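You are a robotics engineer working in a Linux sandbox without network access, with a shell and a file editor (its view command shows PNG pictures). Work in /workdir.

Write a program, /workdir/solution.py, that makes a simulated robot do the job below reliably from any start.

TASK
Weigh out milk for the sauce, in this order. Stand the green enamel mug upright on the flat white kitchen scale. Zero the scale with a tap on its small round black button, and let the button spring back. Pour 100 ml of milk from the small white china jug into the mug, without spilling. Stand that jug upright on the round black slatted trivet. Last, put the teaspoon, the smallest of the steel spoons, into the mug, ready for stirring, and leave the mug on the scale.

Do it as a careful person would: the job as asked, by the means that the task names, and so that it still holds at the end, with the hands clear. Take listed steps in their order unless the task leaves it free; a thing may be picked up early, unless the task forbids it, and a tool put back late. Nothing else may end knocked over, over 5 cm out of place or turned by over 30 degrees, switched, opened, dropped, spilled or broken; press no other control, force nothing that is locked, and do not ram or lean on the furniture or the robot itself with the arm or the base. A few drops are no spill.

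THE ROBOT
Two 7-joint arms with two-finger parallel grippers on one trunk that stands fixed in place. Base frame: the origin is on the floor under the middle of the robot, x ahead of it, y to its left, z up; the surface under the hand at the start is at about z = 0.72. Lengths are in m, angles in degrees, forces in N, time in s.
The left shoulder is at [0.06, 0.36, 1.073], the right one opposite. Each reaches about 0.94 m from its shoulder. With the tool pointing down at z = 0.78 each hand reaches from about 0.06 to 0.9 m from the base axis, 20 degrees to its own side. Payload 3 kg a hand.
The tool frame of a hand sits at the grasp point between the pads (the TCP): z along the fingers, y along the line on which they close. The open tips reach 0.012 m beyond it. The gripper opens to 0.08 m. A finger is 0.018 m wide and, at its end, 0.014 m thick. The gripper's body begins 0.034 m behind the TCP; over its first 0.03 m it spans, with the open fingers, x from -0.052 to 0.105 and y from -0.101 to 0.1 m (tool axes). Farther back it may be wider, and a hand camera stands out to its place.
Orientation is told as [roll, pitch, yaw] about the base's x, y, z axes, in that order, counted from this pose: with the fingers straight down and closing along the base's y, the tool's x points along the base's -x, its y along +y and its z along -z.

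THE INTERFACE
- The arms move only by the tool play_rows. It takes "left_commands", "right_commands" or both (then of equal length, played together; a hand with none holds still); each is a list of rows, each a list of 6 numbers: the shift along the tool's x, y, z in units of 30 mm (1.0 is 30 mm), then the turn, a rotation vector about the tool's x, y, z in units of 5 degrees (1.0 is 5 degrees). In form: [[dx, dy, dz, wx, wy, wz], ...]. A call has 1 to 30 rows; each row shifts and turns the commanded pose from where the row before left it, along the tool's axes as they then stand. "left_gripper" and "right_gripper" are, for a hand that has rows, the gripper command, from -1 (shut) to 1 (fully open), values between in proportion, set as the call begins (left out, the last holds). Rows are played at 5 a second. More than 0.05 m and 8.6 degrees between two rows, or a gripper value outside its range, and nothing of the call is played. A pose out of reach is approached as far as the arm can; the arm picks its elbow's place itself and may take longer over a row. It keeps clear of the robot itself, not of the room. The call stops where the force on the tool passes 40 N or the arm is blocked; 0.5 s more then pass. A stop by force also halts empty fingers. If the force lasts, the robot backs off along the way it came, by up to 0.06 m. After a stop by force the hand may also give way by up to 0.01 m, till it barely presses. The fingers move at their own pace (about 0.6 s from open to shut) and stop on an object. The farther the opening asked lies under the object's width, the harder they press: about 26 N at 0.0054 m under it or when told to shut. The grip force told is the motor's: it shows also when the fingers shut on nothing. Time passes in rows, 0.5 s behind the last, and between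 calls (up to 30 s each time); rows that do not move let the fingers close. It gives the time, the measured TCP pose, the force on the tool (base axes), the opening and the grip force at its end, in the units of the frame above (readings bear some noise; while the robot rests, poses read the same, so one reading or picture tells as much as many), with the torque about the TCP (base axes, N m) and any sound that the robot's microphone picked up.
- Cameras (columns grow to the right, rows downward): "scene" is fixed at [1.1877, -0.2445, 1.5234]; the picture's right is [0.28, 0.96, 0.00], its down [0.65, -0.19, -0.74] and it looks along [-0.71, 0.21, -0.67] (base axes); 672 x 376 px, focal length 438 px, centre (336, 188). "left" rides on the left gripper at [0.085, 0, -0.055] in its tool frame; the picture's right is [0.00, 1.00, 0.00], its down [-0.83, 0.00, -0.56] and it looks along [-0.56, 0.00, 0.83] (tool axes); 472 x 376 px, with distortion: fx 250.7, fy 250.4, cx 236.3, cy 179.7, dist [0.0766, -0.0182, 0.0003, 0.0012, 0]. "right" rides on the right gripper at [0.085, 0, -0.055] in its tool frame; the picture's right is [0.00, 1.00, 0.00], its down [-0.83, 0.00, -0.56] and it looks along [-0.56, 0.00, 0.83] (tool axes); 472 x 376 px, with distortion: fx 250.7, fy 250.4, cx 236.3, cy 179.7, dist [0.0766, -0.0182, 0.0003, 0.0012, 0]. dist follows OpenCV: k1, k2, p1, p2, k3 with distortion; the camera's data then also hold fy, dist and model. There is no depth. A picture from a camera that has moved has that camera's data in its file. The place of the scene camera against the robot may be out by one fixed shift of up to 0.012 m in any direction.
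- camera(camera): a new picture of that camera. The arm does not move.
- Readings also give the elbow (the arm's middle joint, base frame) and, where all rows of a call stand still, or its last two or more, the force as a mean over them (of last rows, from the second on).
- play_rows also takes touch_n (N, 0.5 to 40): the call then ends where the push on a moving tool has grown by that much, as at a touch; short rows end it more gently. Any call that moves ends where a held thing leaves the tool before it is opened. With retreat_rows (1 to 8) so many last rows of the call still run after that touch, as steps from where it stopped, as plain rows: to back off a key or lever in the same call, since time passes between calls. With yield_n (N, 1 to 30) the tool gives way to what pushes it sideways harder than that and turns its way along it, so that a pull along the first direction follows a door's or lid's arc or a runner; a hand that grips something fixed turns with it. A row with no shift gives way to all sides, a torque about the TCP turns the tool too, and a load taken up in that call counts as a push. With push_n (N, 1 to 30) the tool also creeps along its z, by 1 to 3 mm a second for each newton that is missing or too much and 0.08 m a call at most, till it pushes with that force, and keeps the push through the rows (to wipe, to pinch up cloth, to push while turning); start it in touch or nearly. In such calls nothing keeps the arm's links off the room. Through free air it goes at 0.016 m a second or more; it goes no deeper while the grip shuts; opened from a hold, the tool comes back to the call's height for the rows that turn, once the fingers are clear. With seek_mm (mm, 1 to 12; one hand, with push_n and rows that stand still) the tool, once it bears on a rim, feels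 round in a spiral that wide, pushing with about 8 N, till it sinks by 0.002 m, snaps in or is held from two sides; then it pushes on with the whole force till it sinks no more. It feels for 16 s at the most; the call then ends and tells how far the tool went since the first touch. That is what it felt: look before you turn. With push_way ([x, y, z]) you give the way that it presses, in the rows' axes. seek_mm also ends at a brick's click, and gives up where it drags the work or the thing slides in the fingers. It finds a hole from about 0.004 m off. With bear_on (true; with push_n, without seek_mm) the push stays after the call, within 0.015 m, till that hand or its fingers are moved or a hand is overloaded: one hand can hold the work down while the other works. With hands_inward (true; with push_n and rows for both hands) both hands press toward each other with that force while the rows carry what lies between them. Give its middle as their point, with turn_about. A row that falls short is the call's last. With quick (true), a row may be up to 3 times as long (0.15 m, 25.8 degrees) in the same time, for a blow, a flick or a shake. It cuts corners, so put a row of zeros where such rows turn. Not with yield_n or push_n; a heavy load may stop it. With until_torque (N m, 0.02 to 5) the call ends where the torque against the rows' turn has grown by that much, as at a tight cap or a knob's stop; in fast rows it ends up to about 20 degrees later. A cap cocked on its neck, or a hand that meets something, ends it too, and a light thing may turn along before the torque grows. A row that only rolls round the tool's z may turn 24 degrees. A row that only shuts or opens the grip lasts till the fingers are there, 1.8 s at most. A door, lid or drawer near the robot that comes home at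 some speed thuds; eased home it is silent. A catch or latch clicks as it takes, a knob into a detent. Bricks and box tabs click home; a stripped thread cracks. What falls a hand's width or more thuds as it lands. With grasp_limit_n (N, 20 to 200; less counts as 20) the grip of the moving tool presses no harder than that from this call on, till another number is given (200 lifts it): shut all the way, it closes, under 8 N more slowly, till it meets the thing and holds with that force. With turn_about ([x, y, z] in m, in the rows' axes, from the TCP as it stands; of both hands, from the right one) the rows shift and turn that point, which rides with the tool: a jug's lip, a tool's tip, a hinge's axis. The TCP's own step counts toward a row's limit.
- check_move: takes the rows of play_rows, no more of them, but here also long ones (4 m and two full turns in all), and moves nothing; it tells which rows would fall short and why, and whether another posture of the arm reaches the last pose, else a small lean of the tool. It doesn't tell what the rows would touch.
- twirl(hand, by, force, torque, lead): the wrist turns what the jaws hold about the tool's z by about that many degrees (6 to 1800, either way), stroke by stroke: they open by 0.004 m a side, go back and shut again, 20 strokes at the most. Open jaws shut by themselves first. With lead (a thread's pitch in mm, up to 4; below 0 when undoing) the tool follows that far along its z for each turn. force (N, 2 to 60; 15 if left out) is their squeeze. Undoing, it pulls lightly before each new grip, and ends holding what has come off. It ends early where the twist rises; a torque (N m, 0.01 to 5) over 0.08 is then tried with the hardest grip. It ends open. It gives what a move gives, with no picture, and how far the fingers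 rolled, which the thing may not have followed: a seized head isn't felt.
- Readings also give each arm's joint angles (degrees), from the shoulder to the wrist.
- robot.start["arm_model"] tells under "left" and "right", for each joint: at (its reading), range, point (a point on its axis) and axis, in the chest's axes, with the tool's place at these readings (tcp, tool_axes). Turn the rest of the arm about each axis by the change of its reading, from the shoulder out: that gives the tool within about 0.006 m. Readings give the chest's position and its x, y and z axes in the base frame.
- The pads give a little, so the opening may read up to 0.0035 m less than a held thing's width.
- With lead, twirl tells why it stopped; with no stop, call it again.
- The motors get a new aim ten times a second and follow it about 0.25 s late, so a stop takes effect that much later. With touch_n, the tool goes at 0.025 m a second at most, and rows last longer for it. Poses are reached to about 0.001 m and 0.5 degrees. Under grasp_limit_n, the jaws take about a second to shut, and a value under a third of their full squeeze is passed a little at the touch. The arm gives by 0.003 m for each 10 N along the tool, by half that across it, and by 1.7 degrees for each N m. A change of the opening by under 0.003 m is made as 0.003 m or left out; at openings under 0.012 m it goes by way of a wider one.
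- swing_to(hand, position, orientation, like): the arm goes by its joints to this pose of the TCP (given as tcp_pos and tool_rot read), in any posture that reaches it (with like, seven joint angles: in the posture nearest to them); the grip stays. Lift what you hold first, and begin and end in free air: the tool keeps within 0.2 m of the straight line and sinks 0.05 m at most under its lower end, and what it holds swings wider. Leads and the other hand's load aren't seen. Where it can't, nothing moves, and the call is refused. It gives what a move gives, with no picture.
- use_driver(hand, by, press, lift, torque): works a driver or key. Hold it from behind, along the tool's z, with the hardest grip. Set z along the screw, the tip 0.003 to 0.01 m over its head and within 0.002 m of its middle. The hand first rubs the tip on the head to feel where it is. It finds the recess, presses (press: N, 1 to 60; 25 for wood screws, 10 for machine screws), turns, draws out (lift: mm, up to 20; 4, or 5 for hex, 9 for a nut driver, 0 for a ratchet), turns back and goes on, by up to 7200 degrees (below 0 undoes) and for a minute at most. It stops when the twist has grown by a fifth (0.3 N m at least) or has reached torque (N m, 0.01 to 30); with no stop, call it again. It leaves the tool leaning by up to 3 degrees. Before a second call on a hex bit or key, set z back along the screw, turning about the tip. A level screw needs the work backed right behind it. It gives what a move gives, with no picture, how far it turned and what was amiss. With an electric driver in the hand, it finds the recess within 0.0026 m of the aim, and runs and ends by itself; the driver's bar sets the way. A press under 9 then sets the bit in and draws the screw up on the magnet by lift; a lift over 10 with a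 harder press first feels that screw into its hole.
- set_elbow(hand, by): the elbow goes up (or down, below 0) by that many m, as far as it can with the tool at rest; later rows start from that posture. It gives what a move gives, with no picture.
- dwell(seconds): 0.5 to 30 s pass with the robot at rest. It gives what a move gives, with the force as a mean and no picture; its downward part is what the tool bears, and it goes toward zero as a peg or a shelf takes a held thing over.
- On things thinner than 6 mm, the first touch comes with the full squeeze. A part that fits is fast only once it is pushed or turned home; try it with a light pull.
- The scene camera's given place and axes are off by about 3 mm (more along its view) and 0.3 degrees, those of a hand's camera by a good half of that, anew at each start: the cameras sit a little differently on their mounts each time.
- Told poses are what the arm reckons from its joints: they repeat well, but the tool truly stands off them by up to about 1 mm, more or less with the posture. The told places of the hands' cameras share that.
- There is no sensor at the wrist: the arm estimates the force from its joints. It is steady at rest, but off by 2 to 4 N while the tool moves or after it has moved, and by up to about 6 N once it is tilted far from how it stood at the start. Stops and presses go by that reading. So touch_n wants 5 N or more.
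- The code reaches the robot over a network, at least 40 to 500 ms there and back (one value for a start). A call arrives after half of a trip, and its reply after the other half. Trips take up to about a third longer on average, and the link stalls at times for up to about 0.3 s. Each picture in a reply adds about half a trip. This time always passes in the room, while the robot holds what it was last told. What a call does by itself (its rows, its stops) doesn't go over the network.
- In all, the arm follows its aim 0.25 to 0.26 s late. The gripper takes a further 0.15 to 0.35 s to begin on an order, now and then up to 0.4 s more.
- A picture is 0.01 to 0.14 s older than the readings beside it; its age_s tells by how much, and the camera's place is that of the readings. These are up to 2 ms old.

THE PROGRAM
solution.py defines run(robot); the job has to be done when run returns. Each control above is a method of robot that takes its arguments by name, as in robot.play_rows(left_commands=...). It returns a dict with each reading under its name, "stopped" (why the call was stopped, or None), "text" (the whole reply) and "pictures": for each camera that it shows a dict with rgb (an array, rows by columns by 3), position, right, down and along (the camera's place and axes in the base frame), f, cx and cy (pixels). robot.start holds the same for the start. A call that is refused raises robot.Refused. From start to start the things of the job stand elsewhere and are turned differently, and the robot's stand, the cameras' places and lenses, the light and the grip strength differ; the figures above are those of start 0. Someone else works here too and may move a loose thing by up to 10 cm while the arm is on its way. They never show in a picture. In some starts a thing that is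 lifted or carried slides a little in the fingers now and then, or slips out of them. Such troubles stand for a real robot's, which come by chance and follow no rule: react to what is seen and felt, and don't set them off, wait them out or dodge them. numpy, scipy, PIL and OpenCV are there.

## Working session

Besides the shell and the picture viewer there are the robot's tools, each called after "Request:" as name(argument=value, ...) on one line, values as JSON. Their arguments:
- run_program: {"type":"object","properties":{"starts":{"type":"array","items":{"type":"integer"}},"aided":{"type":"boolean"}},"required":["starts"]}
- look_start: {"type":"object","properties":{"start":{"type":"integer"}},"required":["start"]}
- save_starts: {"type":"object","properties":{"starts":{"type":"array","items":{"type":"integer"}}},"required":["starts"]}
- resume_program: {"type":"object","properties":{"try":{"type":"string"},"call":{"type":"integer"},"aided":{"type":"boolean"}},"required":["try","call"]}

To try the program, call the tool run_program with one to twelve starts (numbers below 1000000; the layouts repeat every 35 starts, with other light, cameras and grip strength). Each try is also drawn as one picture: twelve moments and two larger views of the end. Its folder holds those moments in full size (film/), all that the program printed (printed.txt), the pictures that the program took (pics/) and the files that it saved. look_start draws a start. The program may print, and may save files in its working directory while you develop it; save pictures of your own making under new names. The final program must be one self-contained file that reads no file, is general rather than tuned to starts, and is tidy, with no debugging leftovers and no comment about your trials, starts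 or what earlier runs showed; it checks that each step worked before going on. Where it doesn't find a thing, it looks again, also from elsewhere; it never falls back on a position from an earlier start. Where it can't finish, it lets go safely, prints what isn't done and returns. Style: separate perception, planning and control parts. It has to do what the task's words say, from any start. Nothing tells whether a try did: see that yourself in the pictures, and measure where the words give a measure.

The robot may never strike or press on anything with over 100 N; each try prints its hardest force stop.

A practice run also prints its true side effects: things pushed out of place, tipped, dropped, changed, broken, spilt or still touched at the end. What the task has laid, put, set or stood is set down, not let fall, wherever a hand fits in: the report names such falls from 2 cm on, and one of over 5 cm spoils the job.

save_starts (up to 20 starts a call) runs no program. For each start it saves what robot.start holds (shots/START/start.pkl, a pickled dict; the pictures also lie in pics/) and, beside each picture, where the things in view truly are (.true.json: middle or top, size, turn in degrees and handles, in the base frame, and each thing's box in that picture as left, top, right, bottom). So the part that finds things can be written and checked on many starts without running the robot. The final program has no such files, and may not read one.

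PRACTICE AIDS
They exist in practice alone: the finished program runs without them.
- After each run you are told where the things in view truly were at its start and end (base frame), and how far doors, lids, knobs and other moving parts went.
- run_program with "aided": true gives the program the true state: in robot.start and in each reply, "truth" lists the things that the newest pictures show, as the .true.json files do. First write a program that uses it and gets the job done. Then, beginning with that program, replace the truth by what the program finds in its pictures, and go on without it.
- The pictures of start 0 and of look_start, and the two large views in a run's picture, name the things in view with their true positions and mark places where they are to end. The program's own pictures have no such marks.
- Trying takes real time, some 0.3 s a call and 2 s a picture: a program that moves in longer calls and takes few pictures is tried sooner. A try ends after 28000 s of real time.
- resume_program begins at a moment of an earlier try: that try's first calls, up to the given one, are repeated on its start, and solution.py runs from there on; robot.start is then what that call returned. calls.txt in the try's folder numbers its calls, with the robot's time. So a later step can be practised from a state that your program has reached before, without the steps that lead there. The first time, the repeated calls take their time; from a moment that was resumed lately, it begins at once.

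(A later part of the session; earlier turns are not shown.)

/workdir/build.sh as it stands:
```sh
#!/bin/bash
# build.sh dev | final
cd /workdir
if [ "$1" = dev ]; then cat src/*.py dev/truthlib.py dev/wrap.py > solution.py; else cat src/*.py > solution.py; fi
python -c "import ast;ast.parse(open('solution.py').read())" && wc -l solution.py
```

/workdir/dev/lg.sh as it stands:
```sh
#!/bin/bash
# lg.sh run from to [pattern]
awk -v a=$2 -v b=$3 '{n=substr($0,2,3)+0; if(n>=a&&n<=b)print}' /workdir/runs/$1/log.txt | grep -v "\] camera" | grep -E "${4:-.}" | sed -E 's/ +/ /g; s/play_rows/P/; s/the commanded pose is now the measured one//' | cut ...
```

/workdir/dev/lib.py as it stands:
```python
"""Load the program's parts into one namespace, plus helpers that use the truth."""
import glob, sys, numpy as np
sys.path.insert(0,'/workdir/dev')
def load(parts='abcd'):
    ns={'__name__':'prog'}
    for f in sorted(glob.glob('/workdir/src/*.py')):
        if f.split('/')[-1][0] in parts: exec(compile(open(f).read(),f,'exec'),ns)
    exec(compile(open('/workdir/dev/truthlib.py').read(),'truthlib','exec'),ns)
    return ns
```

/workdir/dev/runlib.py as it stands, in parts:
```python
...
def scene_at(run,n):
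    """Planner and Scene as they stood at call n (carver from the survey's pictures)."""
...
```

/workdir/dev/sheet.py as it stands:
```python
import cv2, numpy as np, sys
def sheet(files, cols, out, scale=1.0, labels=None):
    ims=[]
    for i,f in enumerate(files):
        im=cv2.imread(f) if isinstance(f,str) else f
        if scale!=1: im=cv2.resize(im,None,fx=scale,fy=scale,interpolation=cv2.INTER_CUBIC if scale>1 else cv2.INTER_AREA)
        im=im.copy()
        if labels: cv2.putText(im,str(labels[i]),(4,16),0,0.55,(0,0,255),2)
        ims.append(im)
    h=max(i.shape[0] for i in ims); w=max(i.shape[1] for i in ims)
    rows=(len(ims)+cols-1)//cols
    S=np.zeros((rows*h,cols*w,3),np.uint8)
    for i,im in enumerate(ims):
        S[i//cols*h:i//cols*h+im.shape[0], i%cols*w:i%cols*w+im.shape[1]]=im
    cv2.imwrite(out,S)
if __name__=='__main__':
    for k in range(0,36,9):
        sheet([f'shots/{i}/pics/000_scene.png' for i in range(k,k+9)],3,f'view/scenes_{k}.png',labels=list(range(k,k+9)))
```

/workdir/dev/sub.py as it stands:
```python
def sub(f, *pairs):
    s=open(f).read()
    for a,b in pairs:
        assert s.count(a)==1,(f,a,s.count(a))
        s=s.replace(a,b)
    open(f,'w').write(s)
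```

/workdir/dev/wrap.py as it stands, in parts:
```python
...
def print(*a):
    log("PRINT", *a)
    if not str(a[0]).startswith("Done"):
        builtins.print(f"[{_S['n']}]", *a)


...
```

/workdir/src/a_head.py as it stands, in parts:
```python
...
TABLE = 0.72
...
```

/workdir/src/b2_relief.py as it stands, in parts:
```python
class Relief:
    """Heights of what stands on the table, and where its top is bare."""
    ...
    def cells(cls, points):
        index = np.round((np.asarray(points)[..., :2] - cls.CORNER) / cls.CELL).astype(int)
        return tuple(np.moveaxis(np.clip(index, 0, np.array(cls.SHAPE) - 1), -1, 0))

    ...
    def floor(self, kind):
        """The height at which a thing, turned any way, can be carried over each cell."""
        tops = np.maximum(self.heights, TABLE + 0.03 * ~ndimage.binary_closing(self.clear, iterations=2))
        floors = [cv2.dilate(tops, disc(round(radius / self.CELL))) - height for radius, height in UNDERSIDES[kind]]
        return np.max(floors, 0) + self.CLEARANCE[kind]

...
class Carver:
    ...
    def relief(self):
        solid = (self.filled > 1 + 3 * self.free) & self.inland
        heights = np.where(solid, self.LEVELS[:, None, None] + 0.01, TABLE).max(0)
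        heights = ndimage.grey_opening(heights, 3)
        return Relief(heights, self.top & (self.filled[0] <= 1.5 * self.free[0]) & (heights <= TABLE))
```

View /workdir/view/a.png

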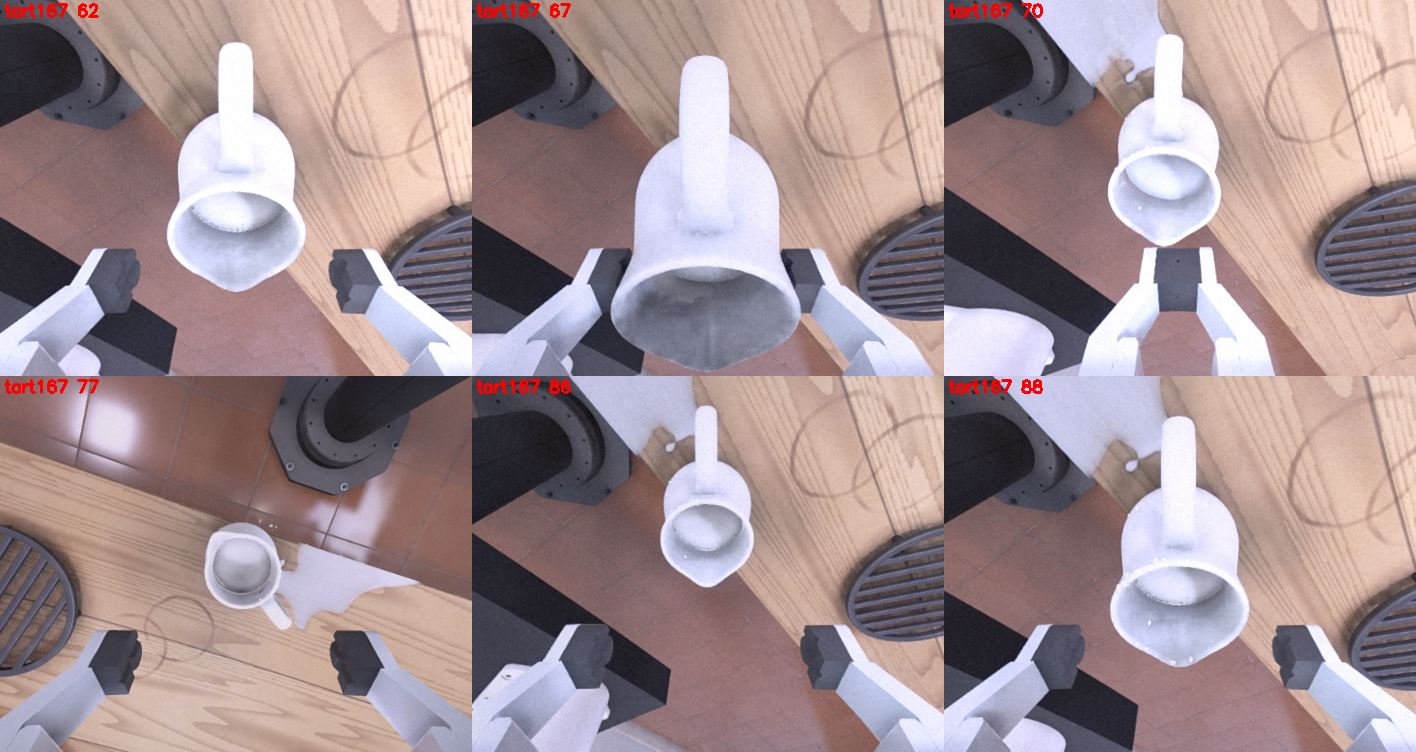

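```bash
cd /workdir; grep -n "CLEARANCE" src/*.py; cat dev/runlib.py | head -70; cat dev/t_rel2.py
```

```text
src/b2_relief.py:9:    CLEARANCE = {"mug": 0.035, "jug": 0.035, "spoon": 0.02}  # the room left under a carried thing
src/b2_relief.py:41:        return np.max(floors, 0) + self.CLEARANCE[kind]
src/d2_work.py:188:        self.move_load(raised(grasp, Relief.CLEARANCE[kind]))
import pickle, sys, cv2, glob
from lib import load
_main=__name__=='__main__'; ns=load('abcd'); globals().update(ns)
from sheet import sheet
np.set_printoptions(precision=4,suppress=True,linewidth=220)
def metas(run):
    M=pickle.load(open(f'/workdir/runs/{run}/meta.pkl','rb'))
    files=[f for f in sorted(glob.glob(f'/workdir/runs/{run}/pics/*.png'),key=lambda f:int(f.split('/')[-1].split('_')[0])) if not f.split('/')[-1].startswith('000')]
    files=files[len(files)-len(M):]
    for m,f in zip(M,files):
        assert m['side'] in f,(m['n'],f); m['file']=f
    return {m['n']:m for m in M}
def rview(run,m):
    rgb=cv2.imread(m['file'])[...,::-1]
    return View(dict(m['pic'],rgb=rgb),m['pose'],m['width'],offset_of(run,m['side']))
import functools
@functools.cache
def offset_of(run,side):
    m=next(m for m in metas(run).values() if m['side']==side and m['width']>0.0795)
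    first=glob.glob(f'/workdir/runs/{run}/pics/000_{side}.png')[0]
    return camera_offset(dict(m['pic'],rgb=cv2.imread(m['file'])[...,::-1]),m['pose'],dict(rgb=cv2.imread(first)[...,::-1]))
def label(im,t):
    im=np.ascontiguousarray(im); cv2.putText(im,str(t),(4,16),0,0.55,(0,0,255),2); return im
def warp(view,scale,res=0.0003):
    u,v=np.meshgrid(np.arange(-0.036,0.036,res),np.arange(-0.016,0.016,res))
    return view.sample(view.rgb,to_world(scale,SCALE_DISPLAY+np.dstack([-v,-u,0*u])))[...,::-1].astype(np.uint8)
if _main:
    ims=[]
    for a in sys.argv[2:]:
        run,nums=a.split(':'); M=metas(run)
        for n in nums.split(','):
            kinds=n.lstrip('0123456789'); n=int(n[:len(n)-len(kinds)]); m=M[n]; v=rview(run,m); th=[]
            if 'h' in kinds and m['load']: th.append((m['load'][1],compose(m['pose'],invert(m['load'][3]))))
            for c,k in zip('mjsct',('mug','jug','spoon','scale','trivet')):
                if c in kinds: th.append((k,m['things'][k]))
            ims.append(label(drawn(v,th,1) if kinds else v.rgb[...,::-1].astype(np.uint8),f'{run[-7:]} {n}'))
    sheet(ims,int(sys.argv[1]),'/workdir/view/a.png')

import re
def states_from_log(run):
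    out={}; cur={}
    for l in open(f'/workdir/runs/{run}/log.txt'):
        m=re.match(r'\[ *(\d+) +[\d.]+\] (play_rows|swing_to) (left|right) .*-> (\[[^\]]*\]).* q (\[[^\]]*\])',l)
        if m: cur[m[3]]=(np.array(eval(m[4])),np.radians(eval(m[5])))
        m=re.match(r'\[ *(\d+) ',l)
        if m: out[int(m[1])]=dict(cur)
    return out
_st=pickle.load(open('/workdir/shots/0/start.pkl','rb'))
ARMS={s:Arm(_st['arm_model'][s],np.array(_st['chest position']),np.array(_st['chest axes'])) for s in SIDES}
def masked(run,m,S):
    v=rview(run,m); o=other_side(m['side']); S=S[m['n']]
    v.hide({m['load'][1]:compose(S[m['load'][0]][0],invert(m['load'][3]))} if m['load'] else {},
           zip(ARMS[o].spheres(S[o][1][None])[0],ARM_RADII) if o in S else ())
    return v

def scene_at(run,n):
    """Planner and Scene as they stood at call n (carver from the survey's pictures)."""
    M=metas(run); ks=list(M); first=next(k for k in ks if len(M[k]['things'])==5)
    sc=Scene(); sc.missing=[]
    sc.carver=Carver(first_views(run)+[rview(run,M[k]) for k in ks if 4<k<first],M[first]['things'])
    L=open(f'/workdir/runs/{run}/log.txt').read(); S=states_from_log(run)
    weighs={int(a) for a in re.findall(r'\[ *(\d+) +[\d.]+\] +SEE scale',L)}&{int(a) for a in re.findall(r'\[ *(\d+) +[\d.]+\] +READ',L)}
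    for k in sorted(weighs):
        if k<n: sc.carver.add(masked(run,M[k],S),M[k]['things'])
    sc.things.update(M[min(k for k in ks if k>=n)]['things'] if n<=ks[-1] else M[ks[-1]]['things'])
    return Planner(_st),sc,M
def show_relief(r,paths=(),name='/workdir/view/a.png'):
    im=cv2.applyColorMap(np.clip((r.heights-TABLE)*2200,0,255).astype(np.uint8),cv2.COLORMAP_VIRIDIS); im[~r.clear&(r.heights<=TABLE)]=90
    im=cv2.resize(im,None,fx=3,fy=3,interpolation=cv2.INTER_NEAREST)
    for p in paths:
from runlib import *
ims=[]
for run,n in (('026_start120',318),('025_start97',146)):
    P,sc,M=scene_at(run,n); sp=sc.things['spoon']; S=states_from_log(run); k={318:308,146:95}[n]; sc.carver.add(masked(run,M[k],S),sc.things); rel=sc.relief(without='spoon')
    g=min(ANY_GRIPS['spoon'](sp,rel),key=lambda g:g.cost)
    print(round(g.cost,1),g.hand.round(3))
    im=cv2.applyColorMap(np.clip((rel.heights-TABLE)*2200,0,255).astype(np.uint8),cv2.COLORMAP_VIRIDIS)
    im=cv2.resize(im,None,fx=8,fy=8,interpolation=cv2.INTER_NEAREST)
    px=lambda q:tuple(((np.array(q[:2])-Relief.CORNER)/Relief.CELL*8+4)[::-1].astype(int))
    for q in to_world(sp,SOLIDS['spoon']): cv2.circle(im,px(q),2,(255,255,255),-1)
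    pts=to_world(compose(sp,g.hand),HAND_BODY); pts=pts[pts[:,2]<0.83]
    for q in pts: cv2.circle(im,px(q),1,(0,0,255) if q[2]<rel.heights[Relief.cells(q)] else (200,200,200),-1)
    pan=to_world(sc.things['scale'],SCALE_PAN); cv2.circle(im,px(pan+[-0.068,-0.195,0]),120,(255,0,255),1)
    c=px(sp); ims.append(im[c[1]-300:c[1]+300,c[0]-330:c[0]+330][::-1,::-1])
cv2.imwrite('/workdir/view/a.png',np.hstack(ims))
```

```bash
cd /workdir; cat > /tmp/e3.py <<'EOF'
import sys; sys.path.insert(0,'dev')
from sub import sub
sub('src/b2_relief.py',
("""    CLEARANCE = {"mug": 0.035, "jug": 0.035, "spoon": 0.02}  # the room left under a carried thing
""","""    LIFT = {"mug": 0.035, "jug": 0.035, "spoon": 0.02}  # the room left between a carried thing and the table
    CLEARANCE = 0.02  # and between it and whatever stands there
    LITTER = 0.03  # the height allowed for where the table does not show bare
"""),
("""        tops = np.maximum(self.heights, TABLE + 0.03 * ~ndimage.binary_closing(self.clear, iterations=2))
""","""        past_edge = np.maximum.accumulate(self.clear) | ~self.clear.any(0)
        littered = past_edge & ~ndimage.binary_closing(self.clear, iterations=2)
        tops = np.maximum(self.heights, TABLE + self.LITTER * littered)
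"""),
("""        return np.max(floors, 0) + self.CLEARANCE[kind]
""","""        return np.maximum(np.max(floors, 0) + self.CLEARANCE, TABLE + self.LIFT[kind])
"""))
sub('src/d2_work.py',("Relief.CLEARANCE[kind]","Relief.LIFT[kind]"))
EOF
python /tmp/e3.py; cat > dev/t_floor.py <<'EOF'
from runlib import *
ims=[]
for run,n in (('029_start167',62),('029_start160',60),('029_start161',60),('029_start169',60)):
    P,sc,M=scene_at(run,n); rel=sc.relief(without='jug'); f=rel.floor('jug')
    im=cv2.applyColorMap(np.clip((f-TABLE)*2000,0,255).astype(np.uint8),cv2.COLORMAP_VIRIDIS); 
    im2=cv2.applyColorMap(np.clip((rel.heights-TABLE)*2000,0,255).astype(np.uint8),cv2.COLORMAP_VIRIDIS); im2[~rel.clear&(rel.heights<=TABLE)]=90
    c=Relief.cells(sc.things['jug'][:3]); print(f[c]-TABLE)
    for i in (im,im2): cv2.circle(i,(int(c[1]),int(c[0])),7,(0,0,255),1)
    ims.append(cv2.resize(np.hstack([im[::-1,::-1],im2[::-1,::-1]]),None,fx=1.6,fy=1.6,interpolation=cv2.INTER_NEAREST))
cv2.imwrite('/workdir/view/a.png',np.vstack(ims))
EOF
cd dev; OMP_NUM_THREADS=1 python t_floor.py
```

```text
0.03500000000000003
0.09599999999999997
0.03500000000000003
0.03500000000000003
```

View /workdir/view/a.png

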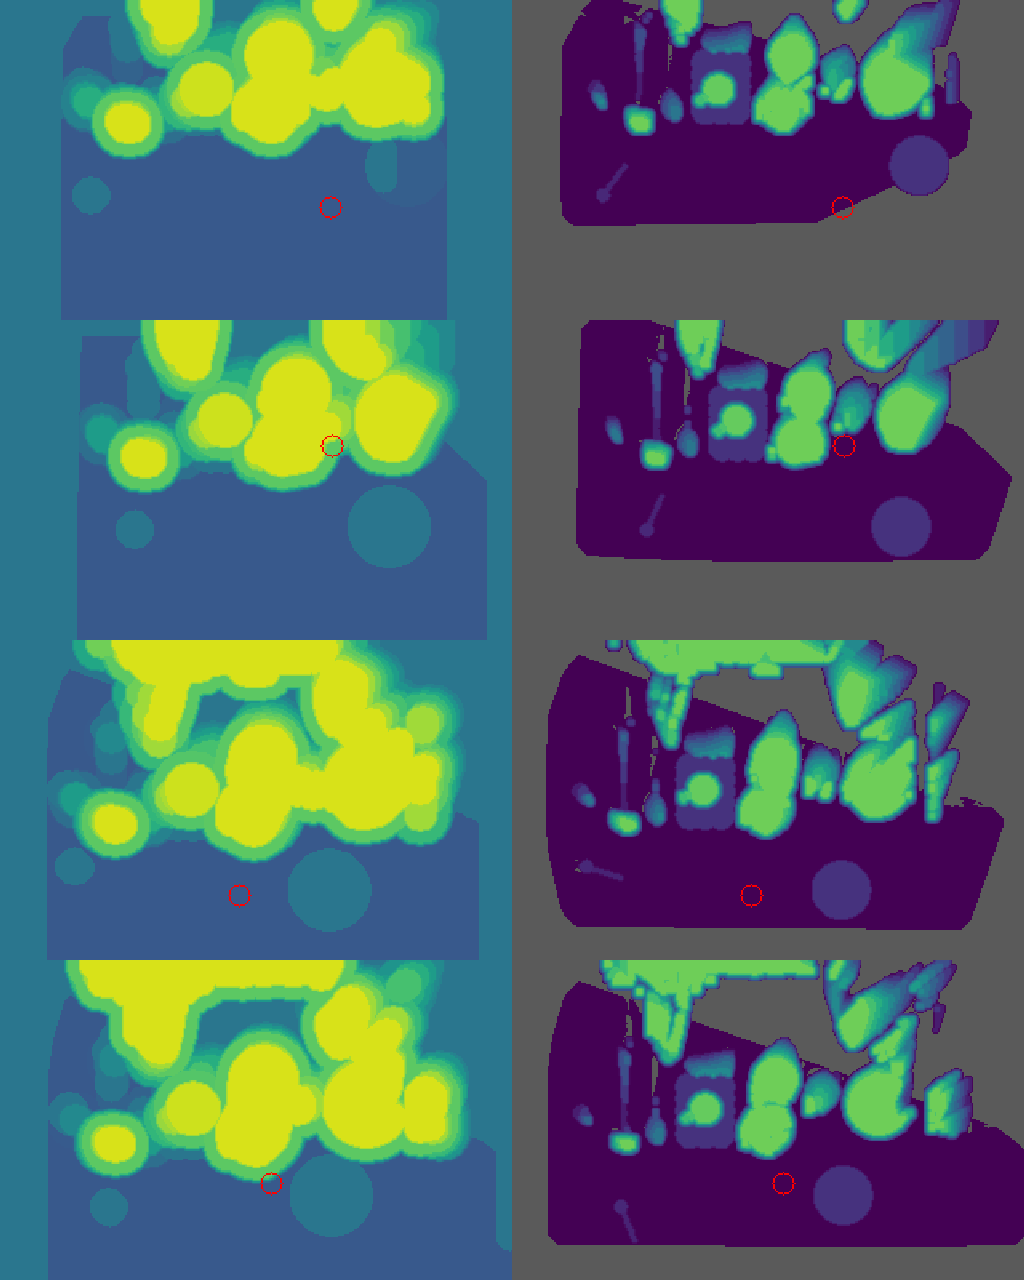

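```bash
cd /workdir; ./build.sh dev
```

```text
2155 solution.py
```

Request:
run_program(starts=[167,171,172,173,174,175,176,177,178,179,180,181], aided=true)

```text
start 167: the program ran to its end; ended at 410 s after 233 calls; force stops 0; side effects: none; picture: runs/030_start167/film.png
truly, at the start (base frame, m): enamel mug middle [0.489, 0.115, 0.76], turned -142.0 degrees; kitchen scale pan top [0.843, 0.145, 0.738], turned -90.0 degrees; kitchen scale tare button middle [0.739, 0.09, 0.739], slid to -0.0 (shut 0.0, open 0.002); milk jug middle [0.459, -0.219, 0.77], turned 58.0 degrees; trivet top [0.583, -0.476, 0.738], turned -18.0 degrees; teaspoon middle [0.528, 0.484, 0.727], turned 142.0 degrees; groundnut bowl middle [0.775, -0.05, 0.754], turned 180.0 degrees; ladle middle [0.86, 0.4, 0.764], turned 180.0 degrees; salt dish middle [0.885, -0.22, 0.743], turned 180.0 degrees; mortar middle [0.925, -0.075, 0.765], turned 180.0 degrees
truly, at the end (base frame, m): enamel mug middle [0.815, 0.164, 0.778], turned 125.0 degrees; kitchen scale pan top [0.843, 0.145, 0.738], turned -90.0 degrees; kitchen scale tare button middle [0.739, 0.09, 0.739], slid to -0.0 (shut 0.0, open 0.002); milk jug middle [0.598, -0.475, 0.788], turned 0.0 degrees; teaspoon middle [0.84, 0.136, 0.799], turned 138.0 degrees
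truly, parts that move: kitchen scale tare button slides from 0 (shut) to 2 (open) mm: -0 at the start, -0 to -0 on the way, -0 at the end; dial turns from 0 (shut) to 355 (open) degrees: 0 at the start, 0 to 0 on the way, 0 at the end; front left ring knob turns from 0 (shut) to 160 (open) degrees: 0 at the start, 0 to 0 on the way, 0 at the end; back left ring knob turns from 0 (shut) to 160 (open) degrees: 0 at the start, 0 to 0 on the way, 0 at the end
[198] Trying again: the spoon slipped out.
left: [] milk 104 t 409.9 calls 233 cpu 100

start 171: the program ran to its end; ended at 429 s after 226 calls; force stops 0; side effects: none; picture: runs/030_start171/film.png
truly, at the start (base frame, m): enamel mug middle [0.454, 0.044, 0.76], turned 86.0 degrees; kitchen scale pan top [0.693, 0.145, 0.738], turned -90.0 degrees; kitchen scale tare button middle [0.589, 0.09, 0.739], slid to -0.0 (shut 0.0, open 0.002); milk jug middle [0.318, -0.037, 0.77], turned 15.0 degrees; trivet top [0.417, -0.477, 0.738], turned 162.0 degrees; teaspoon middle [0.318, 0.446, 0.727], turned 1.0 degrees; bowl of boiled managu middle [0.705, -0.4, 0.76], turned 180.0 degrees; salt dish middle [0.735, -0.22, 0.743], turned 180.0 degrees; serving spoon middle [0.71, 0.3, 0.731], turned 180.0 degrees; ladle middle [0.71, 0.4, 0.764], turned 180.0 degrees; kitchen scale middle [0.675, 0.145, 0.729], turned -90.0 degrees; groundnut bowl middle [0.625, -0.05, 0.754], turned 180.0 degrees; mortar middle [0.775, -0.075, 0.765], turned 180.0 degrees; lid middle [0.885, -0.465, 0.823], turned -100.0 degrees
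truly, at the end (base frame, m): enamel mug middle [0.683, 0.158, 0.778], turned 114.0 degrees; kitchen scale pan top [0.693, 0.145, 0.738], turned -90.0 degrees; kitchen scale tare button middle [0.589, 0.09, 0.739], slid to -0.0 (shut 0.0, open 0.002); milk jug middle [0.432, -0.485, 0.788], turned -30.0 degrees; trivet top [0.417, -0.477, 0.738], turned 162.0 degrees; teaspoon middle [0.67, 0.139, 0.797], turned 20.0 degrees; trivet middle [0.417, -0.477, 0.729], turned 162.0 degrees
truly, parts that move: kitchen scale tare button slides from 0 (shut) to 2 (open) mm: -0 at the start, -0 to -0 on the way, -0 at the end; dial turns from 0 (shut) to 355 (open) degrees: 0 at the start, 0 to 0 on the way, 0 at the end; front left ring knob turns from 0 (shut) to 160 (open) degrees: 0 at the start, 0 to 0 on the way, 0 at the end; back left ring knob turns from 0 (shut) to 160 (open) degrees: 0 at the start, 0 to 0 on the way, 0 at the end
[17] Trying again: the mug is not where it was.
left: [] milk 104 t 428.5 calls 226 cpu 113

start 172: the program ran to its end; ended at 418 s after 222 calls; force stops 0; side effects: none; picture: runs/030_start172/film.png
truly, at the start (base frame, m): enamel mug middle [0.303, 0.116, 0.76], turned -108.0 degrees; kitchen scale pan top [0.643, 0.145, 0.738], turned -90.0 degrees; kitchen scale tare button middle [0.539, 0.09, 0.739], slid to -0.0 (shut 0.0, open 0.002); milk jug middle [0.295, -0.143, 0.77], turned 155.0 degrees; trivet top [0.374, -0.406, 0.738], turned 69.0 degrees; teaspoon middle [0.348, 0.259, 0.727], turned 134.0 degrees; ladle middle [0.66, 0.4, 0.764], turned 180.0 degrees; serving spoon middle [0.66, 0.3, 0.731], turned 180.0 degrees; kitchen scale middle [0.625, 0.145, 0.729], turned -90.0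 degrees; salt dish middle [0.685, -0.22, 0.743], turned 180.0 degrees; mortar middle [0.725, -0.075, 0.765], turned 180.0 degrees; bowl of boiled managu middle [0.655, -0.4, 0.76], turned 180.0 degrees; lid middle [0.835, -0.465, 0.823], turned -100.0 degrees; groundnut bowl middle [0.575, -0.05, 0.754], turned 180.0 degrees; utensil crock middle [0.9, 0.27, 0.8], turned 180.0 degrees; pestle middle [0.775, 0.13, 0.739], turned -85.0 degrees
truly, at the end (base frame, m): enamel mug middle [0.627, 0.156, 0.778], turned 119.0 degrees; kitchen scale pan top [0.643, 0.145, 0.738], turned -90.0 degrees; kitchen scale tare button middle [0.539, 0.09, 0.739], slid to -0.0 (shut 0.0, open 0.002); milk jug middle [0.382, -0.422, 0.788], turned -60.0 degrees; trivet top [0.374, -0.406, 0.738], turned 69.0 degrees; teaspoon middle [0.632, 0.159, 0.795], turned -82.0 degrees; trivet middle [0.374, -0.406, 0.729], turned 69.0 degrees; ladle middle [0.66, 0.4, 0.764], turned 180.0 degrees
truly, parts that move: kitchen scale tare button slides from 0 (shut) to 2 (open) mm: -0 at the start, -0 to -0 on the way, -0 at the end; dial turns from 0 (shut) to 355 (open) degrees: 0 at the start, 0 to 0 on the way, 0 at the end; front left ring knob turns from 0 (shut) to 160 (open) degrees: 0 at the start, 0 to 0 on the way, 0 at the end
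[18] Trying again: the mug is not where it was.
left: [] milk 102 t 417.9 calls 222 cpu 107

start 173: the program ran to its end; ended at 381 s after 212 calls; force stops 0; side effects: none; picture: runs/030_start173/film.png
truly, at the start (base frame, m): enamel mug middle [0.518, 0.165, 0.76], turned -43.0 degrees; kitchen scale pan top [0.743, 0.145, 0.738], turned -90.0 degrees; kitchen scale tare button middle [0.639, 0.09, 0.739], slid to -0.0 (shut 0.0, open 0.002); milk jug middle [0.488, 0.003, 0.77], turned -42.0 degrees; trivet top [0.495, -0.332, 0.738], turned -76.0 degrees; teaspoon middle [0.362, 0.42, 0.727], turned -63.0 degrees; groundnut bowl middle [0.675, -0.05, 0.754], turned 180.0 degrees; mortar middle [0.825, -0.075, 0.765], turned 180.0 degrees; salt dish middle [0.785, -0.22, 0.743], turned 180.0 degrees; trivet middle [0.495, -0.332, 0.729], turned -76.0 degrees; bowl of boiled managu middle [0.755, -0.4, 0.76], turned 180.0 degrees; ladle middle [0.76, 0.4, 0.764], turned 180.0 degrees; kitchen scale middle [0.725, 0.145, 0.729], turned -90.0 degrees; serving spoon middle [0.76, 0.3, 0.731], turned 180.0 degrees
truly, at the end (base frame, m): enamel mug middle [0.729, 0.158, 0.778], turned 124.0 degrees; kitchen scale pan top [0.743, 0.145, 0.738], turned -90.0 degrees; kitchen scale tare button middle [0.639, 0.09, 0.739], slid to -0.0 (shut 0.0, open 0.002); milk jug middle [0.497, -0.298, 0.788], turned 30.0 degrees; trivet top [0.495, -0.332, 0.738], turned -76.0 degrees; teaspoon middle [0.752, 0.152, 0.795], turned -161.0 degrees; trivet middle [0.495, -0.332, 0.729], turned -76.0 degrees
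truly, parts that move: kitchen scale tare button slides from 0 (shut) to 2 (open) mm: -0 at the start, -0 to -0 on the way, -0 at the end; dial turns from 0 (shut) to 355 (open) degrees: 0 at the start, 0 to 0 on the way, 0 at the end; front left ring knob turns from 0 (shut) to 160 (open) degrees: 0 at the start, 0 to 0 on the way, 0 at the end
[177] Trying again: the spoon slipped out.
left: [] milk 104 t 381.0 calls 212 cpu 89

start 174: the program ran to its end; ended at 528 s after 282 calls; force stops 0; side effects: none; picture: runs/030_start174/film.png
truly, at the start (base frame, m): enamel mug middle [0.436, 0.245, 0.76], turned 4.0 degrees; kitchen scale pan top [0.693, 0.195, 0.738], turned -90.0 degrees; kitchen scale tare button middle [0.589, 0.14, 0.739], slid to -0.0 (shut 0.0, open 0.002); milk jug middle [0.34, 0.094, 0.77], turned -7.0 degrees; trivet top [0.404, -0.431, 0.738], turned 154.0 degrees; teaspoon middle [0.406, 0.484, 0.727], turned 80.0 degrees; ladle middle [0.71, 0.45, 0.764], turned 180.0 degrees; serving spoon middle [0.71, 0.35, 0.731], turned 180.0 degrees; groundnut bowl middle [0.625, 0.0, 0.754], turned 180.0 degrees; kitchen scale middle [0.675, 0.195, 0.729], turned -90.0 degrees
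truly, at the end (base frame, m): enamel mug middle [0.677, 0.207, 0.778], turned 124.0 degrees; kitchen scale pan top [0.693, 0.195, 0.738], turned -90.0 degrees; kitchen scale tare button middle [0.589, 0.14, 0.739], slid to -0.0 (shut 0.0, open 0.002); milk jug middle [0.421, -0.429, 0.788], turned 0.0 degrees; trivet top [0.404, -0.431, 0.738], turned 154.0 degrees; teaspoon middle [0.671, 0.187, 0.797], turned 22.0 degrees; trivet middle [0.404, -0.431, 0.729], turned 154.0 degrees
truly, parts that move: kitchen scale tare button slides from 0 (shut) to 2 (open) mm: -0 at the start, -0 to -0 on the way, -0 at the end; dial turns from 0 (shut) to 355 (open) degrees: 0 at the start, 0 to 0 on the way, 0 at the end; front left ring knob turns from 0 (shut) to 160 (open) degrees: 0 at the start, 0 to 0 on the way, 0 at the end
[48] Trying again: the mug is not in view.
[247] Trying again: the spoon slipped out.
left: [] milk 103 t 527.8 calls 282 cpu 157

start 175: the program ran to its end; ended at 455 s after 218 calls; force stops 0; side effects: none; picture: runs/030_start175/film.png
truly, at the start (base frame, m): enamel mug middle [0.486, 0.269, 0.76], turned -173.0 degrees; kitchen scale pan top [0.793, 0.095, 0.738], turned -90.0 degrees; kitchen scale tare button middle [0.689, 0.04, 0.739], slid to -0.0 (shut 0.0, open 0.002); milk jug middle [0.439, 0.046, 0.77], turned -140.0 degrees; trivet top [0.566, -0.355, 0.738], turned 111.0 degrees; teaspoon middle [0.486, 0.389, 0.727], turned -141.0 degrees; groundnut bowl middle [0.725, -0.1, 0.754], turned 180.0 degrees; trivet middle [0.566, -0.355, 0.729], turned 111.0 degrees; mortar middle [0.875, -0.125, 0.765], turned 180.0 degrees; kitchen scale middle [0.775, 0.095, 0.729], turned -90.0 degrees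; ladle middle [0.81, 0.35, 0.764], turned 180.0 degrees; salt dish middle [0.835, -0.27, 0.743], turned 180.0 degrees
truly, at the end (base frame, m): enamel mug middle [0.78, 0.107, 0.778], turned 123.0 degrees; kitchen scale tare button middle [0.689, 0.04, 0.739], slid to -0.0 (shut 0.0, open 0.002); milk jug middle [0.579, -0.355, 0.788], turned 0.0 degrees; teaspoon middle [0.802, 0.098, 0.794], turned -156.0 degrees
truly, parts that move: kitchen scale tare button slides from 0 (shut) to 2 (open) mm: -0 at the start, -0 to -0 on the way, -0 at the end; dial turns from 0 (shut) to 355 (open) degrees: 0 at the start, 0 to 0 on the way, 0 at the end
[182] Trying again: the spoon is not in view.
left: [] milk 103 t 454.4 calls 218 cpu 125

start 176: the program ran to its end; ended at 462 s after 233 calls; force stops 0; side effects: none; picture: runs/030_start176/film.png
truly, at the start (base frame, m): enamel mug middle [0.288, 0.118, 0.76], turned -169.0 degrees; kitchen scale pan top [0.643, 0.095, 0.738], turned -90.0 degrees; kitchen scale tare button middle [0.539, 0.04, 0.739], slid to -0.0 (shut 0.0, open 0.002); milk jug middle [0.317, -0.043, 0.77], turned 20.0 degrees; trivet top [0.367, -0.466, 0.738], turned 143.0 degrees; teaspoon middle [0.423, 0.247, 0.727], turned -112.0 degrees; mortar middle [0.725, -0.125, 0.765], turned 180.0 degrees; groundnut bowl middle [0.575, -0.1, 0.754], turned 180.0 degrees; salt dish middle [0.685, -0.27, 0.743], turned 180.0 degrees; ladle middle [0.66, 0.35, 0.764], turned 180.0 degrees; serving spoon middle [0.66, 0.25, 0.731], turned 180.0 degrees; kitchen scale middle [0.625, 0.095, 0.729], turned -90.0 degrees; bowl of boiled managu middle [0.655, -0.45, 0.76], turned 180.0 degrees; pestle middle [0.775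, 0.08, 0.739], turned -85.0 degrees
truly, at the end (base frame, m): enamel mug middle [0.628, 0.109, 0.778], turned 121.0 degrees; kitchen scale pan top [0.643, 0.095, 0.738], turned -90.0 degrees; kitchen scale tare button middle [0.539, 0.04, 0.739], slid to -0.0 (shut 0.0, open 0.002); milk jug middle [0.383, -0.474, 0.788], turned -30.0 degrees; trivet top [0.367, -0.466, 0.738], turned 143.0 degrees; teaspoon middle [0.632, 0.114, 0.796], turned -81.0 degrees; trivet middle [0.367, -0.466, 0.729], turned 143.0 degrees
truly, parts that move: kitchen scale tare button slides from 0 (shut) to 2 (open) mm: -0 at the start, -0 to -0 on the way, -0 at the end; dial turns from 0 (shut) to 355 (open) degrees: 0 at the start, 0 to 0 on the way, 0 at the end; front left ring knob turns from 0 (shut) to 160 (open) degrees: 0 at the start, 0 to 0 on the way, 0 at the end
left: [] milk 103 t 462.4 calls 233 cpu 111

start 177: the program ran to its end; ended at 374 s after 208 calls; force stops 0; side effects: none; picture: runs/030_start177/film.png
truly, at the start (base frame, m): enamel mug middle [0.412, 0.072, 0.76], turned 117.0 degrees; kitchen scale pan top [0.743, 0.145, 0.738], turned -90.0 degrees; kitchen scale tare button middle [0.639, 0.09, 0.739], slid to -0.0 (shut 0.0, open 0.002); milk jug middle [0.367, -0.09, 0.77], turned -114.0 degrees; trivet top [0.447, -0.326, 0.738], turned 138.0 degrees; teaspoon middle [0.399, 0.33, 0.727], turned 122.0 degrees; groundnut bowl middle [0.675, -0.05, 0.754], turned 180.0 degrees; trivet middle [0.447, -0.326, 0.729], turned 138.0 degrees; salt dish middle [0.785, -0.22, 0.743], turned 180.0 degrees; bowl of boiled managu middle [0.755, -0.4, 0.76], turned 180.0 degrees; mortar middle [0.825, -0.075, 0.765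], turned 180.0 degrees
truly, at the end (base frame, m): enamel mug middle [0.732, 0.159, 0.778], turned 118.0 degrees; kitchen scale pan top [0.743, 0.145, 0.738], turned -90.0 degrees; kitchen scale tare button middle [0.639, 0.09, 0.739], slid to -0.0 (shut 0.0, open 0.002); milk jug middle [0.464, -0.324, 0.788], turned 0.0 degrees; teaspoon middle [0.747, 0.131, 0.795], turned 120.0 degrees; trivet middle [0.447, -0.326, 0.729], turned 138.0 degrees
truly, parts that move: kitchen scale tare button slides from 0 (shut) to 2 (open) mm: -0 at the start, -0 to -0 on the way, -0 at the end; dial turns from 0 (shut) to 355 (open) degrees: 0 at the start, 0 to 0 on the way, 0 at the end
left: [] milk 103 t 373.5 calls 208 cpu 102

start 178: the program ran to its end; ended at 484 s after 237 calls; force stops 0; side effects: none; picture: runs/030_start178/film.png
truly, at the start (base frame, m): enamel mug middle [0.507, 0.169, 0.76], turned -43.0 degrees; kitchen scale pan top [0.843, 0.045, 0.738], turned -90.0 degrees; kitchen scale tare button middle [0.739, -0.01, 0.739], slid to -0.0 (shut 0.0, open 0.002); milk jug middle [0.548, -0.136, 0.77], turned -133.0 degrees; trivet top [0.561, -0.372, 0.738], turned -139.0 degrees; teaspoon middle [0.595, 0.276, 0.727], turned -172.0 degrees; trivet middle [0.561, -0.372, 0.729], turned -139.0 degrees
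truly, at the end (base frame, m): enamel mug middle [0.814, 0.07, 0.778], turned 100.0 degrees; kitchen scale pan top [0.843, 0.045, 0.738], turned -90.0 degrees; kitchen scale tare button middle [0.739, -0.01, 0.739], slid to -0.0 (shut 0.0, open 0.002); milk jug middle [0.576, -0.374, 0.788], turned 0.0 degrees; teaspoon middle [0.828, 0.046, 0.795], turned 138.0 degrees
truly, parts that move: kitchen scale tare button slides from 0 (shut) to 2 (open) mm: -0 at the start, -0 to -0 on the way, -0 at the end; dial turns from 0 (shut) to 355 (open) degrees: 0 at the start, 0 to 0 on the way, 0 at the end; left table drawer slides from 0 (shut) to 320 (open) mm: 0 at the start, 0 to 0 on the way, 0 at the end; right table drawer slides from 0 (shut) to 320 (open) mm: -0 at the start, -0 to -0 on the way, -0 at the end
[73] Trying again: the jug slipped out.
left: [] milk 104 t 483.9 calls 237 cpu 127

start 179: the program ran to its end; ended at 574 s after 267 calls; force stops 0; side effects: none; picture: runs/030_start179/film.png
truly, at the start (base frame, m): enamel mug middle [0.251, 0.006, 0.76], turned 102.0 degrees; kitchen scale pan top [0.643, 0.145, 0.738], turned -90.0 degrees; kitchen scale tare button middle [0.539, 0.09, 0.739], slid to -0.0 (shut 0.0, open 0.002); milk jug middle [0.399, -0.056, 0.77], turned -11.0 degrees; trivet top [0.405, -0.33, 0.738], turned -53.0 degrees; teaspoon middle [0.271, 0.421, 0.727], turned -111.0 degrees; ladle middle [0.66, 0.4, 0.764], turned 180.0 degrees; serving spoon middle [0.66, 0.3, 0.731], turned 180.0 degrees; mortar middle [0.725, -0.075, 0.765], turned 180.0 degrees; kitchen scale middle [0.625, 0.145, 0.729], turned -90.0 degrees; salt dish middle [0.685, -0.22, 0.743], turned 180.0 degrees; groundnut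 bowl middle [0.575, -0.05, 0.754], turned 180.0 degrees; bowl of boiled managu middle [0.655, -0.4, 0.76], turned 180.0 degrees
truly, at the end (base frame, m): enamel mug middle [0.629, 0.159, 0.778], turned 126.0 degrees; kitchen scale pan top [0.643, 0.145, 0.738], turned -90.0 degrees; kitchen scale tare button middle [0.539, 0.09, 0.739], slid to -0.0 (shut 0.0, open 0.002); milk jug middle [0.42, -0.329, 0.788], turned 0.0 degrees; teaspoon middle [0.647, 0.162, 0.796], turned -120.0 degrees; trivet middle [0.405, -0.33, 0.729], turned -53.0 degrees; ladle middle [0.66, 0.4, 0.764], turned 180.0 degrees
truly, parts that move: kitchen scale tare button slides from 0 (shut) to 2 (open) mm: -0 at the start, -0 to -0 on the way, -0 at the end; left table drawer slides from 0 (shut) to 320 (open) mm: 0 at the start, 0 to 0 on the way, 0 at the end; right table drawer slides from 0 (shut) to 320 (open) mm: -0 at the start, -0 to -0 on the way, -0 at the end; dial turns from 0 (shut) to 355 (open) degrees: 0 at the start, 0 to 0 on the way, 0 at the end
[194] Trying again: the spoon is not where it was.
[213] Trying again: the spoon slipped out.
left: [] milk 102 t 573.5 calls 267 cpu 196

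start 180: the program ran to its end; ended at 482 s after 222 calls; force stops 0; side effects: none; picture: runs/030_start180/film.png
truly, at the start (base frame, m): enamel mug middle [0.365, 0.213, 0.76], turned 144.0 degrees; kitchen scale pan top [0.643, 0.145, 0.738], turned -90.0 degrees; kitchen scale tare button middle [0.539, 0.09, 0.739], slid to -0.0 (shut 0.0, open 0.002); milk jug middle [0.492, -0.208, 0.77], turned 19.0 degrees; trivet top [0.391, -0.453, 0.738], turned 115.0 degrees; teaspoon middle [0.462, 0.369, 0.727], turned -93.0 degrees; ladle middle [0.66, 0.4, 0.764], turned 180.0 degrees; salt dish middle [0.685, -0.22, 0.743], turned 180.0 degrees; mortar middle [0.725, -0.075, 0.765], turned 180.0 degrees; groundnut bowl middle [0.575, -0.05, 0.754], turned 180.0 degrees; serving spoon middle [0.66, 0.3, 0.731], turned 180.0 degrees; bowl of boiled managu middle [0.655, -0.4, 0.76], turned 180.0 degrees; kitchen scale middle [0.625, 0.145, 0.729], turned -90.0 degrees
truly, at the end (base frame, m): enamel mug middle [0.629, 0.157, 0.778], turned 125.0 degrees; kitchen scale pan top [0.643, 0.145, 0.738], turned -90.0 degrees; kitchen scale tare button middle [0.539, 0.09, 0.739], slid to -0.0 (shut 0.0, open 0.002); milk jug middle [0.374, -0.46, 0.788], turned -150.0 degrees; trivet top [0.391, -0.453, 0.738], turned 115.0 degrees; teaspoon middle [0.651, 0.155, 0.796], turned -140.0 degrees; trivet middle [0.391, -0.453, 0.729], turned 115.0 degrees; ladle middle [0.66, 0.4, 0.764], turned 180.0 degrees
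truly, parts that move: kitchen scale tare button slides from 0 (shut) to 2 (open) mm: -0 at the start, -0 to -0 on the way, -0 at the end; dial turns from 0 (shut) to 355 (open) degrees: 0 at the start, 0 to 0 on the way, 0 at the end; front left ring knob turns from 0 (shut) to 160 (open) degrees: 0 at the start, 0 to 0 on the way, 0 at the end
[18] Trying again: the mug is not where it was.
left: [] milk 103 t 481.9 calls 222 cpu 115

start 181: the program ran to its end; ended at 542 s after 234 calls; force stops 0; side effects: none; picture: runs/030_start181/film.png
truly, at the start (base frame, m): enamel mug middle [0.266, 0.133, 0.76], turned -99.0 degrees; kitchen scale pan top [0.643, 0.195, 0.738], turned -90.0 degrees; kitchen scale tare button middle [0.539, 0.14, 0.739], slid to -0.0 (shut 0.0, open 0.002); milk jug middle [0.413, 0.049, 0.77], turned -94.0 degrees; trivet top [0.38, -0.248, 0.738], turned -176.0 degrees; teaspoon middle [0.274, 0.546, 0.727], turned 74.0 degrees; ladle middle [0.66, 0.45, 0.764], turned 180.0 degrees; groundnut bowl middle [0.575, 0.0, 0.754], turned 180.0 degrees; serving spoon middle [0.66, 0.35, 0.731], turned 180.0 degrees; trivet middle [0.38, -0.248, 0.729], turned -176.0 degrees; kitchen scale middle [0.625, 0.195, 0.729], turned -90.0 degrees; mortar middle [0.725, -0.025, 0.765], turned 180.0 degrees
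truly, at the end (base frame, m): enamel mug middle [0.628, 0.21, 0.778], turned 124.0 degrees; kitchen scale pan top [0.643, 0.195, 0.738], turned -90.0 degrees; kitchen scale tare button middle [0.539, 0.14, 0.739], slid to -0.0 (shut 0.0, open 0.002); milk jug middle [0.396, -0.256, 0.788], turned -30.0 degrees; teaspoon middle [0.635, 0.181, 0.795], turned 77.0 degrees; ladle middle [0.66, 0.45, 0.764], turned 180.0 degrees; trivet middle [0.38, -0.248, 0.729], turned -176.0 degrees; front left ring knob middle [0.567, -0.605, 0.767], turned to 0.0 degrees (shut 0.0, open 160.0)
truly, parts that move: kitchen scale tare button slides from 0 (shut) to 2 (open) mm: -0 at the start, -0 to -0 on the way, -0 at the end; front left ring knob turns from 0 (shut) to 160 (open) degrees: 0 at the start, 0 to 0 on the way, 0 at the end; dial turns from 0 (shut) to 355 (open) degrees: 0 at the start, 0 to 0 on the way, 0 at the end
[18] Trying again: the mug is not where it was.
[180] Trying again: the spoon slipped out.
left: [] milk 103 t 541.4 calls 234 cpu 140
```

```bash
cd /workdir; W=170 dev/lg.sh 030_start174 36 70 "SEE|PRINT|PLAN|STOP|READ|INPLACE" | cut -c1-170; echo; W=170 dev/lg.sh 030_start175 170 200 "SEE|PRINT|PLAN|STOP|READ|INPLACE" | cut -c1-170;  echo; W=170 dev/lg.sh 030_start178 62 80 "SEE|PRINT|PLAN|STOP|HOLD" | cut -c1-200
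```

```text
[ 36 84.9] SEE scale 0.79 [ 0.6751 0.1954 0.72 0. -0. -0.0657] err [0.1 0.4 0. ] [ 0. 0. -0.1] tilt 0
[ 36 84.9] SEE mug 0.65 [ 0.6823 0.2005 0.738 0. 0. 114. ] err [-3.7 1.9 0. ] [ 0. 0. -2.] tilt 0
[ 36 84.9] READ None
[ 38 89.9] PLAN left 0.6 of 8 [-23. 10. 45. 121. -15. 49. 61.]
[ 40 91.5] SEE scale 0.8 [ 0.6747 0.1954 0.72 0. -0. 0.14 ] err [-0.3 0.4 0. ] [0. 0. 0.1] tilt 0
[ 40 91.5] SEE mug 0.7 [ 0.6824 0.1993 0.738 0. 0. 114. ] err [-3.6 0.7 0. ] [ 0. 0. -2.] tilt 0
[ 40 91.5] READ 140
[ 40 91.5] PRINT Done: stand the mug on the scale
[ 42 95.8] PLAN left 0.9 of 12 [ 2. -3. 19. 138. -16. 30. 43.]
[ 44 97.3] SEE scale 0.67 [ 0.6773 0.1958 0.72 0. -0. 0.2971] err [2.3 0.8 0. ] [0. 0. 0.3] tilt 0
[ 44 97.3] SEE mug 0.7 [ 0.6817 0.1998 0.738 0. 0. 114. ] err [-4.3 1.1 0. ] [ 0. 0. -2.] tilt 0
[ 44 97.3] READ 140
[ 46 105.5] PLAN left 2.3 of 78 [-43. 9. 65. 131. -17. 28. -75.]
[ 48 107.3] SEE scale 0.55 [ 0.6736 0.1955 0.72 0. -0. 0.5002] err [-1.4 0.5 0. ] [0. 0. 0.5] tilt 0
[ 48 107.3] INPLACE mug False [0.07 0.56 0.42] err [-21.3 26.1 0. ] [ 0. 0. -2.] tilt 0
[ 48 107.3] SEE mug 0.35 [ 0.6989 0.1761 0.738 0. -0. -43.9317] err [-4.1 2.5 0. ] [ 0. 0. -159.9] tilt 0
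[ 48 107.3] PRINT Trying again: the mug is not in view.
[ 50 120.7] PLAN left 0.0 of 12 [ -8. 43. 35. 70. -19. 98. 11.]
[ 52 121.8] SEE mug 0.51 [ 0.701 0.1745 0.738 0. 0. 114. ] err [-2. 0.8 0. ] [ 0. 0. -2.] tilt 0
[ 54 131.8] PLAN left 2.4 of 66 [ -0.019 0.034 0.064 0. 0. 210. ] [-14. 27. 38. 98. -19. 61. -5.]
[ 56 133.4] SEE mug 0.59 [ 0.6999 0.1739 0.738 0. 0. 114. ] err [-3.1 0.2 0. ] [ 0. 0. -2.] tilt 0
[ 58 135.7] SEE mug 0.69 [ 0.6989 0.1739 0.738 0. 0. 114. ] err [-4.1 0.3 0. ] [ 0. 0. -2.] tilt 0
[ 70 150.1] INPLACE scale True [0.97 0.48 0.45] err [-1.4 0.5 0. ] [0. 0. 0.5] tilt 0

[171 343.6] SEE jug 0.79 [ 0.5611 -0.3541 0.738 0. -0. 179.7739] err [-0.4 0.9 0. ] [ 0. 0. -0.2] tilt 0
[171 343.6] PRINT Done: stand the jug on the trivet
[174 353.7] PLAN left 0.9 of 9 [-16. 24. 45. 109. -38. 43. 54.]
[176 355.4] SEE scale 0.65 [ 0.7791 0.0959 0.72 0. -0. -0.0757] err [4.1 0.9 0. ] [ 0. 0. -0.1] tilt 0
[176 355.4] SEE mug 0.68 [ 0.7869 0.095 0.738 0. 0. 117. ] err [-2.8 1.4 0. ] [ 0. 0. -6.] tilt 0
[176 355.4] READ 103
[178 364.0] PLAN left 2.3 of 19 [ -0.038 0. 0.016 0. 30. 180. ] [ -3. 6. -10. 121. 14. 81. 21.]
[180 366.1] SEE spoon 0.81 [ 0.4866 0.3893 0.72 0. -0. -140.6524] err [0.6 0.3 0. ] [0. 0. 0.3] tilt 0
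[182 368.7] SEE spoon 0.52 [ 0.4174 0.4587 0.72 0. -0. -120.0496] err [-1.6 -0.3 4. ] [ 0. 0. -2.] tilt 18
[182 368.7] PRINT Trying again: the spoon is not in view.
[184 375.2] PLAN left 0.0 of 9 [ 3. -1. -7. 128. -0. 77. 0.]
[186 377.2] SEE spoon 0.65 [ 0.4197 0.4595 0.72 0. -0. -119.4297] err [0.7 0.5 4. ] [ 0. 0. -1.4] tilt 18
[188 382.8] PLAN left 0.9 of 9 [-16. 21. 34. 111. -4. 36. -28.]
[190 384.5] SEE scale 0.78 [ 0.7775 0.0936 0.72 0. -0. -0.6404] err [ 2.5 -1.4 0. ] [ 0. 0. -0.6] tilt 0
[190 384.5] SEE mug 0.64 [ 0.7883 0.0959 0.738 0. 0. 120. ] err [-1.4 2.3 0. ] [ 0. 0. -3.] tilt 0
[190 384.5] READ 103
[192 391.7] PLAN left 2.0 of 25 [ -0.03 0. 0.016 0. 40. 180. ] [ 2. -0. -30. 130. 20. 86. 24.]
[194 393.8] SEE spoon 0.67 [ 0.4196 0.4596 0.72 0. -0. -119.5938] err [0.6 0.6 4. ] [ 0. 0. -1.6] tilt 18
[196 397.6] SEE spoon 0.69 [ 0.4197 0.4596 0.72 0. -0. -119.6068] err [0.7 0.6 4. ] [ 0. 0. -1.6] tilt 18

[ 63 169.2] SEE jug 0.91 [ 0.5594 -0.1227 0.72 0. -0. 47.3026] err [-0.5 0.5 0. ] [0. 0. 0.3] tilt 0
[ 65 171.8] SEE jug 0.87 [ 0.5603 -0.1222 0.72 0. -0. 47.3983] err [0.4 1. 0. ] [0. 0. 0.4] tilt 0
[ 68 177.1] HOLD jug 0.76 [ 0.0007 0. 0.0852 0. 0.4226 -0. ] err [0.2 1.3 1.5] [ 0.1 -0.3 0.2] tilt 0
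[ 69 179.9] P left 7 {} -> [0.5606, -0.1216, 0.8416, -0.1, 0.1, 47.2] w 0.0109 g 0.1 F [0.0, 0.2, -0.6] q [36, 42, 9, 92, -8, 47, 96] STOP stopped in row 7 (left hand): t
[ 71 181.6] HOLD jug 0.9 [-0.0036 -0.0009 0.1197 -0.1006 0.3373 -0.1927] err [0.4 0.3 2.2] [-0. -0.2 0.4] tilt 0
[ 73 187.7] PRINT Trying again: the jug slipped out.
[ 76 195.7] PLAN right 0.0 of 12 [-17. 29. 51. 98. -19. 88. 14.]
[ 78 197.2] SEE jug 0.89 [ 0.5623 -0.1181 0.72 0. -0. 47.0584] err [0.4 0.1 0. ] [0. 0. 0.1] tilt 0
```

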